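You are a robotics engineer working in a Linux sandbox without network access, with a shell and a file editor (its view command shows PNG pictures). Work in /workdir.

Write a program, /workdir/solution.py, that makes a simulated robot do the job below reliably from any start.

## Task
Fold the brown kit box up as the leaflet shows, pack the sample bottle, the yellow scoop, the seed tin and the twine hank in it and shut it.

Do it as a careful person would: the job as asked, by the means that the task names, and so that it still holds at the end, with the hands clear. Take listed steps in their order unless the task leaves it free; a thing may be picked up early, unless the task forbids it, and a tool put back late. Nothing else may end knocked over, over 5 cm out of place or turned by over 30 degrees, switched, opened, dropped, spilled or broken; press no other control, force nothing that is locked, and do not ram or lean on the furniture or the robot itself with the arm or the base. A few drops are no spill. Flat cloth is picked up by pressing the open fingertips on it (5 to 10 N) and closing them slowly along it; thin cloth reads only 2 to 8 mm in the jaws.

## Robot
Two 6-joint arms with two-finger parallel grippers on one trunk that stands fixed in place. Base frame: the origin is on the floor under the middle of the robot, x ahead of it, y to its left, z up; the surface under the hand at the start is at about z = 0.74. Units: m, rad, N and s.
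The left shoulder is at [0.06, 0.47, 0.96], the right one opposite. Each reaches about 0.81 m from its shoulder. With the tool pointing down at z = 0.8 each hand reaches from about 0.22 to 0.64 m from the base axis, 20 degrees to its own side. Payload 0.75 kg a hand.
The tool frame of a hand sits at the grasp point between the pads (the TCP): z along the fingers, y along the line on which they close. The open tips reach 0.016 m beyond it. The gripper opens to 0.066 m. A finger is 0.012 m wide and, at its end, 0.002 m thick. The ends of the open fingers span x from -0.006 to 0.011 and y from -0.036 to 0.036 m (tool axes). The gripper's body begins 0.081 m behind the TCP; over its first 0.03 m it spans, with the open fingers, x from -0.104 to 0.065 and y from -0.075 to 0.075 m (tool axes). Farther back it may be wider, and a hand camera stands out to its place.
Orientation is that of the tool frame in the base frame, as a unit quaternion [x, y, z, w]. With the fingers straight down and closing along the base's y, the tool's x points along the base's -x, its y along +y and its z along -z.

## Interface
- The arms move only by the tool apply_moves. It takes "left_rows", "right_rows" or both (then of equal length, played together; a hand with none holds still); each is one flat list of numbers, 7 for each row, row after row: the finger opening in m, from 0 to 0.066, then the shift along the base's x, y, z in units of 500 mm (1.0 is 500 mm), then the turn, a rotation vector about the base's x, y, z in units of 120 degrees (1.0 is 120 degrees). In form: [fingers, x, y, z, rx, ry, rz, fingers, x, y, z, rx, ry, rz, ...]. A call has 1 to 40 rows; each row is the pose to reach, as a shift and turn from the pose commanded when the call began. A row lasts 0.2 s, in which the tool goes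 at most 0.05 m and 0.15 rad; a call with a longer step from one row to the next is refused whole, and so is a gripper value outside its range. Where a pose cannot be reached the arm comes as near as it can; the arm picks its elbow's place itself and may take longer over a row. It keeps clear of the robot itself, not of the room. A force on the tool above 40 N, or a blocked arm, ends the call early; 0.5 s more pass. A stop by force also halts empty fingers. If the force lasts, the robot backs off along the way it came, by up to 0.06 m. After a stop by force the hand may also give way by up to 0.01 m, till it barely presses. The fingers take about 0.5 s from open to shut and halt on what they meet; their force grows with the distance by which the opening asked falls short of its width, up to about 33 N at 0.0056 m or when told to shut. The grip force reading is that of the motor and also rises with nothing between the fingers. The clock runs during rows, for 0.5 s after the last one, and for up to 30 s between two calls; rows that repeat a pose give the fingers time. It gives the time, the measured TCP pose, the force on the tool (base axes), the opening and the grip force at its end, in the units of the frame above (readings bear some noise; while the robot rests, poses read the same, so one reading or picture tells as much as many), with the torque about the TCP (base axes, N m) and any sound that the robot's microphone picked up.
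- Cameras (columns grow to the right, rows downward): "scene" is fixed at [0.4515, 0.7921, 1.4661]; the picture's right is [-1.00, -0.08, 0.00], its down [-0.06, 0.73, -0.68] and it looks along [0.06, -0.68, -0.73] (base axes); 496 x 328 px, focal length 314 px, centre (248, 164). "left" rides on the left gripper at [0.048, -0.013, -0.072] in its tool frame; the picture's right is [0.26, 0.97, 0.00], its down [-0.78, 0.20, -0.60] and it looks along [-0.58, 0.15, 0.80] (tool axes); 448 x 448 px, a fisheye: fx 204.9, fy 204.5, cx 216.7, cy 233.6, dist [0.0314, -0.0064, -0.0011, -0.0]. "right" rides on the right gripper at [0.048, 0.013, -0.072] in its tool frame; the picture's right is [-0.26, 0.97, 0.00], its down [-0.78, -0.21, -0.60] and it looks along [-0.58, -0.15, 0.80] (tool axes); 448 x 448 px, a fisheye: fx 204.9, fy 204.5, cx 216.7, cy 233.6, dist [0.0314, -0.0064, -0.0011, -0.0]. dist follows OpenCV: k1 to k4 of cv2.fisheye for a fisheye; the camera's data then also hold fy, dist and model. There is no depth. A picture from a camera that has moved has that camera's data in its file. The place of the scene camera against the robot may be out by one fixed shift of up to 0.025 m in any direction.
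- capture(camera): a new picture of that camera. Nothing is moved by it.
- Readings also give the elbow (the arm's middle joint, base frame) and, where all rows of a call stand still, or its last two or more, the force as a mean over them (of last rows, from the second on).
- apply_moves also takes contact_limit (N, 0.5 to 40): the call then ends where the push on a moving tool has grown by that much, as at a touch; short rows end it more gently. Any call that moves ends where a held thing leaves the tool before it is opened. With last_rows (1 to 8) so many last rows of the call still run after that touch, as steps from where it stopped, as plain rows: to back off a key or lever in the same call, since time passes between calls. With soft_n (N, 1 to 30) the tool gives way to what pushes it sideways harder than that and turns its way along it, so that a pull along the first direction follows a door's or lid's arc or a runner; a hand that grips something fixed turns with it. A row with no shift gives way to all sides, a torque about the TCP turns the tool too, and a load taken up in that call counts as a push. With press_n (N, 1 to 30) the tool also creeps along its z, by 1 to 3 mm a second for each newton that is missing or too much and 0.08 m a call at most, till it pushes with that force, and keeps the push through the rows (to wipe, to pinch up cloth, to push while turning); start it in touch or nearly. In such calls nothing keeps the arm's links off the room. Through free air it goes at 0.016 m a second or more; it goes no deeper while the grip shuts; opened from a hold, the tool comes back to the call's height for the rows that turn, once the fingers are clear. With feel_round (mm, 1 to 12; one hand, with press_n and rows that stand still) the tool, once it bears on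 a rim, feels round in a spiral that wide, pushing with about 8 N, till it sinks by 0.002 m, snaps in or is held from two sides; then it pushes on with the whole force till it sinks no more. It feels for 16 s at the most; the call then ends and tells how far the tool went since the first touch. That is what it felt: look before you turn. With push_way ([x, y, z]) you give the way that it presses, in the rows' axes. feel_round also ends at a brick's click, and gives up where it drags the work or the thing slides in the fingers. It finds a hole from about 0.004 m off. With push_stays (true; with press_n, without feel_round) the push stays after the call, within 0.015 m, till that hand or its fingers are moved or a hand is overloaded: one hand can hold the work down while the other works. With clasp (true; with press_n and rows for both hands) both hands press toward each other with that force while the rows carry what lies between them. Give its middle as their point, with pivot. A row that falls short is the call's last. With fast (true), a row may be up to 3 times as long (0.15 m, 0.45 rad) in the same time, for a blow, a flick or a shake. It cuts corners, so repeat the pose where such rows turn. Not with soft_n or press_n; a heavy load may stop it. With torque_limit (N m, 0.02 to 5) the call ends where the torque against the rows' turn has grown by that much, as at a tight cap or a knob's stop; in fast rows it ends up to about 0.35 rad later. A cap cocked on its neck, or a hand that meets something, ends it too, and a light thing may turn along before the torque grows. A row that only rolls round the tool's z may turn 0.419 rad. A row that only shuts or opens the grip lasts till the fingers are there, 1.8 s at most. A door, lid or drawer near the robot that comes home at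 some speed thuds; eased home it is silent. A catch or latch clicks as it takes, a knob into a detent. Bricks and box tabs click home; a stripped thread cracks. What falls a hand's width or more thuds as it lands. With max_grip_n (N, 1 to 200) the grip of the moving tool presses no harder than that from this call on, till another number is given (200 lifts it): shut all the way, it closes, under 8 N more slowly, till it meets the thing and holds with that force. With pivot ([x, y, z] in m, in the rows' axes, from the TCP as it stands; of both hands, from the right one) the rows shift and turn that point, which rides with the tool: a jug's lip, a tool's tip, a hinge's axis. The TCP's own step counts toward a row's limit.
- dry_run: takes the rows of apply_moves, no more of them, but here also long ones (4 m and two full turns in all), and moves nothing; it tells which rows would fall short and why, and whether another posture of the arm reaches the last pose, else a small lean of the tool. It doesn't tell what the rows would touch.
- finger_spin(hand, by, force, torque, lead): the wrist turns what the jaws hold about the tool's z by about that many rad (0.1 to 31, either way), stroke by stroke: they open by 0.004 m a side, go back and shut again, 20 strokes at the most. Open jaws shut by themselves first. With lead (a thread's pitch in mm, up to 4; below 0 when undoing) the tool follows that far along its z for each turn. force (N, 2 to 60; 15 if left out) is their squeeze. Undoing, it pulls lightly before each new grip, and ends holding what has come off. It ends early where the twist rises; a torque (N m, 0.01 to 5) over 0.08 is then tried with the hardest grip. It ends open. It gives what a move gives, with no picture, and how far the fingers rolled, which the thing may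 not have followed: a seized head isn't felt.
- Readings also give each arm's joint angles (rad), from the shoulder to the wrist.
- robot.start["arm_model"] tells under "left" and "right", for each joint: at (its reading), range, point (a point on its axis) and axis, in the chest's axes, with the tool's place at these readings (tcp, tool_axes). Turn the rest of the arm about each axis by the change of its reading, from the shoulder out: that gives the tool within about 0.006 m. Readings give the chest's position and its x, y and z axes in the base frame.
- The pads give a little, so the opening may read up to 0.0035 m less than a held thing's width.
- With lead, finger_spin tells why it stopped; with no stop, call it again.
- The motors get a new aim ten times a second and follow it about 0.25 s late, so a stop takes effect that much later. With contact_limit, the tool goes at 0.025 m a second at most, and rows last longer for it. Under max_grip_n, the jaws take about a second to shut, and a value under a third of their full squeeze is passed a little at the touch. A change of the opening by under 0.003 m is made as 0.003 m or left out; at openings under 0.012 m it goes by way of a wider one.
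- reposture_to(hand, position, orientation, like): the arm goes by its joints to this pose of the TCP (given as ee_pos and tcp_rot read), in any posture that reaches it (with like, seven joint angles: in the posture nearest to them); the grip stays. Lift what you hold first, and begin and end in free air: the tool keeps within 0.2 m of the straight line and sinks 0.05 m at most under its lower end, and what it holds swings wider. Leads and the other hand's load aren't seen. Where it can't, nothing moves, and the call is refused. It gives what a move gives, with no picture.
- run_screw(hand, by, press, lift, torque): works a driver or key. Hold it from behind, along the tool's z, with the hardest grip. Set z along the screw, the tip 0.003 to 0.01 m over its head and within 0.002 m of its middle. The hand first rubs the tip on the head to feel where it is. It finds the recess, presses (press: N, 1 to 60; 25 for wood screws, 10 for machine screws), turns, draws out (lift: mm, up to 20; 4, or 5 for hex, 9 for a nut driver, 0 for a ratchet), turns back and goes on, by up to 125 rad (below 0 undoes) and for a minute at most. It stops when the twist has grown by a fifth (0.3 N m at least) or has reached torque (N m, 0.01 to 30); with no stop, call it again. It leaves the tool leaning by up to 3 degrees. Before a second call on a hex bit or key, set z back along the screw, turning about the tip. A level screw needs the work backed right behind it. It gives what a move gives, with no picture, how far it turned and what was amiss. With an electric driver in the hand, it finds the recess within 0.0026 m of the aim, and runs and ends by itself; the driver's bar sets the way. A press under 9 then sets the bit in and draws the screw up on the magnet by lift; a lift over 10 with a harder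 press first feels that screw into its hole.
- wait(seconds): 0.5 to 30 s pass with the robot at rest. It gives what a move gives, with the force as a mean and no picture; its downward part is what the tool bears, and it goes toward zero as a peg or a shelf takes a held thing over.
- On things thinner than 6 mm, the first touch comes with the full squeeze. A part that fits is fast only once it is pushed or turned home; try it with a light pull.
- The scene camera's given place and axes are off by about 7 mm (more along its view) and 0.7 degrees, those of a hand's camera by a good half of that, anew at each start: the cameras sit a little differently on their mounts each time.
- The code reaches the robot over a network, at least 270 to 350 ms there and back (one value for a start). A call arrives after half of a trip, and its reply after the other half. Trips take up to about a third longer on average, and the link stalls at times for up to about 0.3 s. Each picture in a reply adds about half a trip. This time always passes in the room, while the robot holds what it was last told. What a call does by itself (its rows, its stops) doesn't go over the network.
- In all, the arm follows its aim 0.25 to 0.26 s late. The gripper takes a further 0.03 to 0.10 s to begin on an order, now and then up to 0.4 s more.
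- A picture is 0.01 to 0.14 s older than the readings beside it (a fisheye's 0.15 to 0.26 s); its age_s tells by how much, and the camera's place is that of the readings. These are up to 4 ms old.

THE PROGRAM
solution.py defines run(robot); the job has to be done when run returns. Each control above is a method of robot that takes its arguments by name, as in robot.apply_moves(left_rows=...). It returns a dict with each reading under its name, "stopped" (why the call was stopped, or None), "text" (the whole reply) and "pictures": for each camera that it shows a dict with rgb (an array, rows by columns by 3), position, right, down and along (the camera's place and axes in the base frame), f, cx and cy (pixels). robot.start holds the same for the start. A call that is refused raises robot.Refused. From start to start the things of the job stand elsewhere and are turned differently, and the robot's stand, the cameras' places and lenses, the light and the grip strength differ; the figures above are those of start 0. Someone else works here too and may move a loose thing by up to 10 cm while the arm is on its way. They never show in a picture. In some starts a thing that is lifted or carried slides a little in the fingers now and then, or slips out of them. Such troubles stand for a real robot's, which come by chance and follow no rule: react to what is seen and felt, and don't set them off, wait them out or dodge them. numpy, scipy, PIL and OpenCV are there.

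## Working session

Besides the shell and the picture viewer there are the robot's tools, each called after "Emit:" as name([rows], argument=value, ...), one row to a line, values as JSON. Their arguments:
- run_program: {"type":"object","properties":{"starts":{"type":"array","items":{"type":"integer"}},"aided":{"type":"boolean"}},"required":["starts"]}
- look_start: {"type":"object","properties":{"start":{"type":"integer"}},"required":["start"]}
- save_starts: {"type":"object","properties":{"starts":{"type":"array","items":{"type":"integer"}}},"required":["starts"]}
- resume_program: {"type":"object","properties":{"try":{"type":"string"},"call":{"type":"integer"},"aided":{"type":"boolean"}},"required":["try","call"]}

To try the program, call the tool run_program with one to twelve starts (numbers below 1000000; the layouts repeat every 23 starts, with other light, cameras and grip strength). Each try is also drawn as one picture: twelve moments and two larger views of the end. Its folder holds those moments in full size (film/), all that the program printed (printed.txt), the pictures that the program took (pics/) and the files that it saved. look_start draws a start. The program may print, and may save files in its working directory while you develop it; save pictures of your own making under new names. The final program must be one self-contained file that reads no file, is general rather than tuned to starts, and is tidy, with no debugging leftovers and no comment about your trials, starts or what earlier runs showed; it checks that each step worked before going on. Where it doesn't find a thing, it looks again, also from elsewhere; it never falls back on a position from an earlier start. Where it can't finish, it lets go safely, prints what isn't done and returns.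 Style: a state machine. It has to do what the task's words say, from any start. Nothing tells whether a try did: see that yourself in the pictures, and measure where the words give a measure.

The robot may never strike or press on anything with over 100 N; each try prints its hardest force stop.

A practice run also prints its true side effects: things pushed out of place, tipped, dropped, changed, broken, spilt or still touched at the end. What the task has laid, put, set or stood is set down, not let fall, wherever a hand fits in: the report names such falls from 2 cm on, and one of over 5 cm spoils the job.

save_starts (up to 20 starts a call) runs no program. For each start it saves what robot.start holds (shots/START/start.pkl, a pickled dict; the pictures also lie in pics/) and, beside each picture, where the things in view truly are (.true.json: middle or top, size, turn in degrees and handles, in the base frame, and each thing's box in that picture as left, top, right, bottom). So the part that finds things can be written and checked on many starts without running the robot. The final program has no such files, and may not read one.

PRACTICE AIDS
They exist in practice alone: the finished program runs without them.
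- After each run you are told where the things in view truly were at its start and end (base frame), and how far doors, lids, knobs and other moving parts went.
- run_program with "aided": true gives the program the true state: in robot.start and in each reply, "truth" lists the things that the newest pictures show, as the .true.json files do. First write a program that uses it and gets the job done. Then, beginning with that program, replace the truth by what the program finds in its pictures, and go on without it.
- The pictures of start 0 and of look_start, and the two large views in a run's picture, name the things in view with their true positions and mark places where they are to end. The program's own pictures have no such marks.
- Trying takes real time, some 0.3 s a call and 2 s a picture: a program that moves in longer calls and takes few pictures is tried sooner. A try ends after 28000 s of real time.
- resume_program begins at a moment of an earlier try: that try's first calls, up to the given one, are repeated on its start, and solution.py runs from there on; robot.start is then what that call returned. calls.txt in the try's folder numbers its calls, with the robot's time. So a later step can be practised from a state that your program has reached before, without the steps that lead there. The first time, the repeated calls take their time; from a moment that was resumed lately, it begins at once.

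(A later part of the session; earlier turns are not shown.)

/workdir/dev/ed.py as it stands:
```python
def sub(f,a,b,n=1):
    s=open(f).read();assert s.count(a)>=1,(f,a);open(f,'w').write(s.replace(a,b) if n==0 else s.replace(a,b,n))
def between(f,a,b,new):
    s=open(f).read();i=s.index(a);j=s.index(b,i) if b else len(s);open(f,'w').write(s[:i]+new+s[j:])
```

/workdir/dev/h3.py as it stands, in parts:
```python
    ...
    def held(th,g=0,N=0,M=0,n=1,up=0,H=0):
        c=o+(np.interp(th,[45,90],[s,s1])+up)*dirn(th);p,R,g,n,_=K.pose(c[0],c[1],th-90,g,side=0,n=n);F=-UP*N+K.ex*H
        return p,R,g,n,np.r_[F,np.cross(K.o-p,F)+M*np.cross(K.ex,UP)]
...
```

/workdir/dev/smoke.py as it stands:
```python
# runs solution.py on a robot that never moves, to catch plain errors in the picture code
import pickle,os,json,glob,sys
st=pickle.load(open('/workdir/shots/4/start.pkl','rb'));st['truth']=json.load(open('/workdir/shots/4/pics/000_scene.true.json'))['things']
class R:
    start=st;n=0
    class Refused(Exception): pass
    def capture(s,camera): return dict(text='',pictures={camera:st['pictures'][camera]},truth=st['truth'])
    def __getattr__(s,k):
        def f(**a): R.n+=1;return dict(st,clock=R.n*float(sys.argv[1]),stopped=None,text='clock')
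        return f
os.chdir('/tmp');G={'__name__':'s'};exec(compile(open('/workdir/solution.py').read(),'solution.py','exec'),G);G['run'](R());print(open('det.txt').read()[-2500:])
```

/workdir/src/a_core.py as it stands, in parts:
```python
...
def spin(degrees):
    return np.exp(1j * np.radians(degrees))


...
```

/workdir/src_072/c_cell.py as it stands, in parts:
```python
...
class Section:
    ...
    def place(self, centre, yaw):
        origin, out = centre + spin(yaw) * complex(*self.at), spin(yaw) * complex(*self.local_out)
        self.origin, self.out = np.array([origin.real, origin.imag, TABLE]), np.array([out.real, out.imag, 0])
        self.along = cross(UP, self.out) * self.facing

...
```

```bash
cd /workdir && cat src/f_goods.py; cat dev/lay.py dev/s_lim.py mk.sh
```

```text
# ------------------------------------------------------------------------------------------------ the goods
Place = namedtuple('Place', 'centre yaw floor')
WOOD, CARD, SHADE, GREY = GROUNDS = (212, 172, 116), (145, 112, 72), (90, 70, 48), (155, 153, 136)
LABEL = 228, 226, 188


def slab(x0, x1, y0, y1):
    return np.array([x0 + 1j * y0, x1 + 1j * y0, x1 + 1j * y1, x0 + 1j * y1])


def oval(x, y, rx, ry):
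    return np.array([x + rx * cos(a) + 1j * (y + ry * sin(a)) for a in range(0, 360, 15)])


def tones(rgb):
    """Warmth, greenness and lightness, such that a colour cast only adds to them."""
    logs = np.log(np.asarray(rgb, np.float32) / 150 + 1 / 6)
    return logs @ np.float32([[1, -1.1, 0.36], [0, 2.2, 0.36], [-1, -1.1, 0.36]])


class Thing:
    """How a thing looks, as coloured prisms (outline, from and to what height, colour), and the means to find it."""

    def __init__(self, length, width, height, parts, grip=0, slot=None, sure=0.57):
        self.length, self.width, self.height, self.parts = length, width, height, parts
        self.grip, self.slot = grip, slot  # where along it the jaws take it, and its place in the box
        self.sure = sure  # the likeness that nothing else has to it

    def painted(self, ground, slope, scale):
        """Its top view; what lies below its top is shifted as by a camera that looks along the slope."""
        half = np.round((np.array([self.length, self.width]) * 0.58 + 4) * scale).astype(int)
        picture = np.full((6 * half[1] + 3, 6 * half[0] + 3, 3), ground, np.uint8)
        for outline, low, high, colour in self.parts:
            for z, shade in [(z, 0.8) for z in np.arange(low, high, 3)] + [(high, 1)]:
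                points = (outline + slope * (z - self.height)) * scale * 3 + complex(*(3 * half + 1))
                cv2.fillConvexPoly(picture, np.int32(np.c_[points.real, points.imag] * 16),
                                   [c * shade for c in colour], shift=4)
        return picture

    def match(self, view, eye, place, reach, scale):
        """Lays the painting over the picture as it would look from above; gives the best likeness and its place."""
        z, turn = place.floor + self.height, spin(place.yaw)
        slope = (place.centre - complex(*eye[0][:2])) / turn / max(eye[0][2] - z, 40) * (reach < 60)
        paintings = [self.painted(ground, slope, scale) for ground in (GROUNDS if self.height else [GREY])]
        shape, rim = np.uint8((paintings[-1] != GREY).any(2)), np.ones((round(self.length * scale / 2.4) | 1,) * 2)
        weight = np.float32(cv2.dilate(shape, rim) - cv2.erode(shape, rim) * (self.height == 0))[1::3, 1::3]
        (h, w), room, weight = weight.shape, int(reach * scale), weight / weight.sum()
        x, y = (np.arange(-(n // 2) - room, n // 2 + room + 1) / scale for n in (w, h))
        flat = place.centre + turn * (x + 1j * y[:, None])
        pixels = view.project(np.dstack([flat.real, flat.imag, np.full(flat.shape, z)]), eye).astype(np.float32)
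        plan = cv2.remap(view.without_fingers, pixels[..., 0], pixels[..., 1], cv2.INTER_LINEAR, borderValue=BLANK)
        unseen, plan = np.float32((plan == BLANK).all(2)), cv2.GaussianBlur(tones(plan), (0, 0), 0.8)
        unseen, mean, square = (cv2.filter2D(image, -1, weight)[h // 2:-(h // 2), w // 2:-(w // 2)]
                                for image in (unseen, plan, plan ** 2))
        spread, weight, likeness = (square - mean ** 2).sum(2), weight[..., None], -1
        for painting in paintings:
            painting = cv2.GaussianBlur(tones(painting), (0, 0), 3)[1::3, 1::3]
            tone = (painting * weight).sum((0, 1))
            painting, cast = painting - tone, (mean - tone) ** 2 @ [0.2, 0.4, 0]
            likeness = np.maximum(likeness, 2 * cv2.matchTemplate(plan, painting * weight, cv2.TM_CCORR)
                                  / (spread + (painting ** 2 * weight).sum() + cast))
        likeness *= (1.12 - 1.5 * unseen * (self.height > 0)).clip(0, 1)
        i, j = np.unravel_index(likeness.argmax(), likeness.shape)
        return likeness[i, j], place._replace(centre=flat[i + h // 2, j + w // 2])

    def find(self, view, eye, near, reach, turn=180):
        """The likeness and place of the best match within reach and turn of a place."""
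        scale, found = 34 / self.length, []
        rough = sorted((self.match(view, eye, near._replace(yaw=near.yaw + t), reach, scale)
                        for t in np.arange(-turn, turn + 1, 12)), key=lambda match: -match[0])
        starts = [rough[0][1]] + [place for _, place in rough if abs(place.centre - rough[0][1].centre) > 25
                                  or abs(wrap(place.yaw - rough[0][1].yaw)) > 30][:2]
        for place in starts:
            for step in (8, 4, 2, 1):
                likeness, place = max((self.match(view, eye, place._replace(yaw=place.yaw + t), self.length / 9, scale * 3)
                                       for t in (-step, 0, step)), key=lambda match: match[0])
            found.append((likeness, place))
        return max(found, key=lambda match: match[0])


BOARD = Thing(250, 190, 0, [(slab(-125, 125, -95, 95), 0, 0, WOOD), (slab(-125, 125, 87, 95), 0, 0, (190, 138, 86))])
GOODS = {
    'sample bottle': Thing(79, 36, 19, [
        (slab(21, 39.5, -8.5, 8.5), 4, 15, (48, 42, 36)), (slab(-39.5, 21.5, -17.5, 17.5), 3, 16, (75, 185, 155)),
        (slab(-33, 15, -12, 12), 19, 19, LABEL), (slab(-32, 14, 6.5, 12), 19, 19, (138, 96, 132)),
        (slab(-30, 12, -0.5, 4), 19, 19, (155, 160, 122))], -8, -38 - 23j),
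    'yellow scoop': Thing(88, 40, 19, [
        (oval(-24, 0, 16, 16), 0, 10, (210, 170, 40)), (oval(-24, 0, 20, 20), 16, 19, (232, 200, 72)),
        (slab(-6, 44, -6, 6), 17, 19, (228, 196, 70)), (oval(-24, 0, 17, 17), 19, 19, (165, 122, 12)),
        (oval(-24, 0, 10, 10), 8, 8, (175, 140, 58))], -24, 36 + 27j),
    'seed tin': Thing(60, 44, 18, [
        (slab(-29.5, 29.5, -21.5, 21.5), 0, 18, (85, 130, 58)), (slab(-26, 26, -18, 18), 18, 18, LABEL),
        (oval(-14.5, 1.5, 8.5, 11), 18, 18, (115, 160, 80)), (slab(-3, 23, -3, 3), 18, 18, (138, 152, 104)),
        (slab(2, 18, 6, 12), 18, 18, (155, 168, 120))], 0, -51 + 27j),
    'twine hank': Thing(62, 35, 18, [
        (slab(-31, 31, -15, 15), 9, 9, (222, 204, 174)), (slab(-22, 22, -17, 17), 5, 17, (165, 124, 68))], 0, 47 - 23j, 0.7)}


def find_board(cell):
    for arm, centre in ((cell.left, 430), (cell.right, 450 - 200j), (cell.right, 500 - 50j), (cell.right, 400 - 320j)):
        cell.overlook(arm, centre)
        view = cell.view(arm)
        likeness, place = BOARD.find(view, cell.box.eye(view, cell.box.x), Place(450 - 160j, 0, TABLE + 10), 250)
        if arm is cell.right:
            cell.park(arm)
        if likeness > 0.5:
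            return place
    raise Trouble('the goods board is not to be found')


class Grasp(namedtuple('Grasp', 'lean facing skew')):
    """Jaws across a good: the hand leans along it for reach, and may stand askew where it only moves it nearer."""

    def aim(self, good, place, up=0, grip=None, rows=1):
        R = about_z(math.radians(place.yaw + self.facing + self.skew)) @ about_y(math.radians(self.lean)) @ DOWNWARD
        at = place.centre + spin(place.yaw) * good.grip
        return aim_at(np.array([at.real, at.imag, place.floor + 10 + up]), R, TIPS - 6 * UP, grip, rows)

    def strain(self, arm, good, place):
        """How awkward this grasp is for an arm; endless where it is out of reach."""
        path = [self.aim(good, place, 70), self.aim(good, place)]
        if arm.margin(path) < 0.07:
            return math.inf
        return abs(self.lean) + 1.5 * abs(self.skew) + 8 * abs(arm.joints_for(path[1])[5]) + 1.5 * abs(self.lean > 15)


STRAIGHT = [Grasp(lean, facing, 0) for lean in range(-25, 26, 5) for facing in (0, 180)]
ASKEW = [Grasp(lean, facing, skew) for lean in range(-45, 31, 5) for facing in (0, 180) for skew in range(-30, 31, 10)]


class Packer:
    """The left hand puts the goods in the box. What it cannot take squarely is first set down where it can."""
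    CARRY = 60  # how high above the table a good is carried

    def __init__(self, cell):
        self.cell, self.box = cell, cell.box
        self.places, self.packed, self.vain_searches = {}, set(), 0

    def in_box(self, points):
        return (points - self.box.centre) / spin(self.box.yaw)

    def floor_at(self, centre):
        local = self.in_box(centre)
        if abs(local.real) < 100 and abs(local.imag) < 66:
            return TABLE + THICK
        return TABLE + 10 * (self.cell.off_board(centre) < 0)

    def spot(self, view, name, near, reach, turn=180):
        """Notes where a good shows in a picture, and tells whether it does."""
        eye = self.box.eye(view, self.box.x)
        likeness, place = GOODS[name].find(view, eye, near, reach, turn)
        if self.floor_at(place.centre) != place.floor:
            likeness, place = GOODS[name].find(view, eye, place._replace(floor=self.floor_at(place.centre)), 20, 12)
        shows = likeness > (max(0.54, GOODS[name].sure - 0.04 * self.vain_searches) if turn == 180 else 0.48)
        if shows:
            self.places[name] = place
        return shows

    def search(self):
        """Looks from above, from one place after another, for the goods whose place is not known."""
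        cell, board = self.cell, self.cell.board.centre
        for arm, centre in ((cell.right, board), (cell.right, board + 40 + 70j), (cell.left, self.box.centre),
                            (cell.left, 430 + 30j), (cell.right, board - 40 - 70j), (cell.left, self.box.centre + 90j)):
            missing = [name for name in GOODS if name not in self.places]
            if not missing:
                return
            cell.take_over(arm)
            cell.overlook(arm, centre)
            view = cell.view(arm)
            for name in missing:
                self.spot(view, name, Place(centre, 0, self.floor_at(centre)), 190)
        if len(self.places) < len(GOODS):
            self.vain_searches += 1
            raise Trouble('a good is not to be found')

    def slots(self, name):
        centre = self.box.centre + spin(self.box.yaw) * GOODS[name].slot
        return [Place(centre, self.box.yaw + flip, TABLE + THICK) for flip in (0, 180)]

    def straight_grasp(self, name, place):
        """The left hand's best grasp for taking a good from a place into its slot, and its strain."""
        left, good = self.cell.left, GOODS[name]
        strains = [grasp.strain(left, good, place) for grasp in STRAIGHT]
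        return min(((strain + min(grasp.strain(left, good, slot) for slot in self.slots(name)) / 2, grasp)
                    for strain, grasp in zip(strains, STRAIGHT) if strain < math.inf), default=(math.inf, None))

    def plan(self, name):
        """The strain, the arm and the grasp for a good's next move, and whether that ends in the box."""
        cell, place = self.cell, self.places[name]
        strain, grasp = self.straight_grasp(name, place)
        if grasp and strain < math.inf:
            return strain - 100 * (strain < 60), cell.left, grasp, True
        return min(((grasp.strain(arm, GOODS[name], place) + 30, arm, grasp, False)
                    for arm in (cell.right, cell.left) for grasp in ASKEW), key=lambda plan: plan[0])

    def relay_place(self, name, arm, grasp):
        """A free place, wholly on the board or off it, that suits both this grasp and the left hand's next one."""
        cell, good = self.cell, GOODS[name]
        x, y, yaws = (a.ravel() for a in np.meshgrid(np.arange(345, 540, 15), np.arange(-120, 130, 15), np.arange(0, 360, 20)))
        centres = x + 1j * y
        corners = centres[:, None] + spin(yaws)[:, None] * slab(-good.length / 2, good.length / 2, -32, 32)
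        off, local = cell.off_board(corners), self.in_box(corners)
        free = ((off.min(1) > 12) | (off.max(1) < -10)) & (np.maximum(abs(local.real) - 135, -100 - local.imag).min(1) > 0)
        for other, place in self.places.items():
            local = (np.c_[corners, centres] - place.centre) / spin(place.yaw)
            free &= (other == name) | (np.maximum(abs(local.real) - GOODS[other].length / 2, abs(local.imag) - 22).min(1) > 12)
        far = np.maximum(abs(centres - complex(*cell.left.shoulder[:2])), abs(centres - complex(*arm.shoulder[:2])) - 2 * abs(grasp.lean))
        best = math.inf, None
        for k in np.flatnonzero(free)[np.argsort(far[free], kind='stable')][:400]:
            place = Place(centres[k], yaws[k], self.floor_at(centres[k]))
            strain = grasp.strain(arm, good, place) + abs(wrap(yaws[k] - self.places[name].yaw)) / 12 + far[k] / 10
            if strain < best[0]:
                best = min(best, (strain + self.straight_grasp(name, place)[0], place), key=lambda choice: choice[0])
        return best[1]

    def next_good(self):
        """The good that is easiest to move, of those that have somewhere to go."""
        plans = {name: self.plan(name) for name in GOODS if name not in self.packed}
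        for name in sorted(plans, key=lambda name: plans[name][0]):
            _, arm, grasp, final = plans[name]
            if final or self.relay_place(name, arm, grasp):
                return name
        for name in plans:
            del self.places[name]
        raise Trouble('no good can be moved')

    def holds(self, arm, name):
        if not -9 < arm.gap - GOODS[name].width < 10:
            self.places.pop(name, None)
            raise Trouble(f'the {name} is not in the jaws')

    def hover(self, name):
        """Brings a hand over a good and looks whether it still lies there."""
        for _ in range(4):
            strain, arm, grasp, final = self.plan(name)
            if strain == math.inf:
                break
            self.cell.take_over(arm)
            near = self.places.pop(name)
            arm.travel(grasp.aim(GOODS[name], near, 65, OPEN), self.cell.clear_height(arm))
            view = self.cell.view(arm)
            if not (self.spot(view, name, near, 35, 12) or self.spot(view, name, near, 130)):
                break
            place = self.places[name]
            if abs(place.centre - near.centre) < 16 and abs(wrap(place.yaw - near.yaw)) < 15 and \
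                    grasp.strain(arm, GOODS[name], place) < math.inf:
                return arm, grasp, final
        self.places.pop(name, None)
        raise Trouble(f'the {name} is not where a hand can take it')

    def pick(self, name, arm, grasp):
        good, place = GOODS[name], self.places[name]
        opening = good.width + (9 if place.floor == TABLE + THICK else 22 + abs(grasp.skew))
        arm.go(grasp.aim(good, place, 45, opening), grasp.aim(good, place, 12), grasp.aim(good, place, rows=3), HOLD, speed=16)
        arm.go(Aim(grip=0), HOLD, grip_n=10)
        self.holds(arm, name)
        arm.go(grasp.aim(good, place, TABLE + self.CARRY - place.floor), speed=15)
        self.holds(arm, name)

    def slid(self, name, arm, grasp, place):
        """How far along the jaws a held good lies from where it should, with the hand over this place."""
        good, view = GOODS[name], self.cell.view(arm)
        shift = arm.pose()[0] - grasp.aim(good, place).p
        held = Place(place.centre + complex(*shift[:2]), place.yaw, place.floor + shift[2])
        likeness, seen = good.find(view, self.box.eye(view, self.box.x), held, 16, 0)
        return ((seen.centre - held.centre) / spin(place.yaw)).real if likeness > 0.55 else 0

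    def put(self, name, arm, grasp, place):
        """Sets the held good down; the place is asked for anew once the hand is over it."""
        good = GOODS[name]
        arm.travel(grasp.aim(good, place(), TABLE + self.CARRY - place().floor), 0)
        self.holds(arm, name)
        if place().floor == TABLE + THICK:
            self.cell.look(arm)
        along = self.slid(name, arm, grasp, place())
        aimed = place()._replace(centre=place().centre - spin(place().yaw) * along)
        arm.go(grasp.aim(good, aimed, 50), grasp.aim(good, aimed, 24), speed=14)
        arm.go(grasp.aim(good, aimed, 6, rows=3), grasp.aim(good, aimed, -2.5, rows=3), HOLD)
        self.holds(arm, name)
        self.places[name] = place()
        arm.go(grasp.aim(good, aimed, -1, arm.gap + 7, 3), HOLD, grasp.aim(good, aimed, 22, rows=3),
               grasp.aim(good, aimed, 50), grasp.aim(good, aimed, 75, OPEN), HOLD, speed=18, grip_n=FULL_GRIP)

    def check(self, view, names):
        """Counts as packed those of these goods that show inside the box, clear of where the lid's flaps go."""
        for name in names:
            self.packed.discard(name)
            near, good = self.places.pop(name), GOODS[name]
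            if self.spot(view, name, near, 30, 12):
                place = self.places[name]
                corners = self.in_box(place.centre + spin(place.yaw) * np.concatenate([part[0] for part in good.parts]))
                if abs(corners.real).max() < 92 and -49 < corners.imag.min() and corners.imag.max() < 62:
                    self.packed.add(name)

    def all_in(self):
        """A last look at all the goods together."""
        left = self.cell.left
        left.travel(left.aim._replace(p=self.box.world((0, 0, 110)), grip=OPEN), 0)
        self.cell.look(left)
        self.check(self.cell.view(left), list(GOODS))
        return len(self.packed) == len(GOODS)

    def move_one(self):
        self.search()
        name = self.next_good()
        arm, grasp, final = self.hover(name)
        if final:
            flip = np.argmin([grasp.strain(arm, GOODS[name], slot) for slot in self.slots(name)])
            self.pick(name, arm, grasp)
            self.put(name, arm, grasp, lambda: self.slots(name)[flip])
            self.cell.look(arm)
            self.check(self.cell.view(arm), [name])
        elif relay := self.relay_place(name, arm, grasp):
            self.pick(name, arm, grasp)
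            self.put(name, arm, grasp, lambda: relay)
LAY={0: [(573, -21), (574, -127), (488, -13), (489, -123)], 1: [(506, -90), (445, -178), (441, -35), (378, -125)], 2: [(531, -285), (424, -291), (534, -199), (425, -206)], 3: [(431, -17), (534, 12), (446, -101), (552, -71)], 4: [(368, -15), (472, 9), (379, -100), (486, -75)], 5: [(439, -102), (545, -114), (421, -185), (530, -198)], 6: [(425, -279), (432, -173), (510, -293), (517, -183)], 7: [(478, -252), (371, -257), (482, -166), (372, -172)], 8: [(558, -217), (514, -314), (484, -174), (438, -274)], 9: [(399, -105), (364, -206), (322, -69), (286, -173)], 10: [(358, 79), (464, 76), (347, -6), (457, -8)], 11: [(522, -63), (418, -87), (511, 21), (404, -3)], 12: [(359, -277), (321, -177), (442, -255), (403, -152)], 13: [(485, 26), (591, 17), (469, -58), (578, -67)], 14: [(356, -16), (463, -23), (342, -100), (451, -108)], 15: [(427, -404), (321, -396), (442, -320), (333, -311)], 16: [(349, -150), (454, -164), (329, -233), (437, -248)], 17: [(611, -46), (576, -147), (534, -11), (498, -115)], 18: [(531, -333), (488, -236), (612, -306), (567, -205)], 19: [(491, -206), (586, -159), (521, -286), (620, -237)], 20: [(447, -121), (510, -207), (373, -164), (438, -253)], 21: [(475, -239), (373, -207), (508, -161), (404, -128)], 22: [(441, -113), (492, -207), (362, -146), (415, -243)]}

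def layout():
    return min(LAY,key=lambda k:sum(abs(complex(*TRUE[n]['centre'][:2])*1000-complex(*p)) for n,p in zip(GOODS,LAY[k]) if n in TRUE))
_LAST={}
def _more():
    now=truth();ch=[f'{short(k)}{a:.0f}' for k,a in now.items() if abs(a-_LAST.get(k,0))>1.5];_LAST.update({k:a for k,a in now.items() if abs(a-_LAST.get(k,0))>1.5})
    b=TRUE.get('brown kit box')
    if b:
        c=complex(*b['centre'][:2])*1000;d=(c-_LAST.get('c',c))/spin(b['yaw']);_LAST['c']=c
        if abs(d)>2.5: ch.append(f'mv{d.real:.0f},{d.imag:.0f}')
    return ' '.join(ch)
OPT['more']=_more
def limit(owner,name,most):
    f=getattr(owner,name);n=[0]
    def _w(*a,**k):
        n[0]+=1
        if n[0]>most: raise SystemError('too many '+name)
        return f(*a,**k)
    setattr(owner,name,_w)
def setup(job):
    OPT['cap']=1500
    try: log('layout',layout())
    except Exception: pass
    limit(Job,'recover',7);limit(RollOver,'roll',3);limit(Shutting,'shut',3);limit(Pinch,'press_flat',8);limit(Pinch,'fold_up',16)
cd /workdir; cat src/[a-g]_*.py src/z_dev.py "$@" > solution.py
```

```bash
cd /workdir && python - <<'E'
import sys;sys.path.insert(0,'dev')
from ed import *
sub('src/f_goods.py',"""        return ((seen.centre - held.centre) / spin(place.yaw)).real if likeness > 0.55 else 0
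""","""        along = ((seen.centre - held.centre) / spin(place.yaw)).real
        return along if likeness > good.sure and abs(along) > 7 else 0
""")
E
bash mk.sh dev/lay.py dev/s_lim.py && timeout 550 python dev/smoke.py 16 2>&1 | tail -5
```

```text
 #40 land  413,314,-35 d1,-8,-2 t0 rs=0(-6) ls=0(-8) 0.1s
fold_up left side psi165 r287 c115 t1216+48 TROUBLE the fingertip missed the card
ABORT too many recover
end t1264 ttle:147,-307,19,46 coop:221,-230,19,46  tin:202,-372,19,46 hank:278,-293,19,46
```

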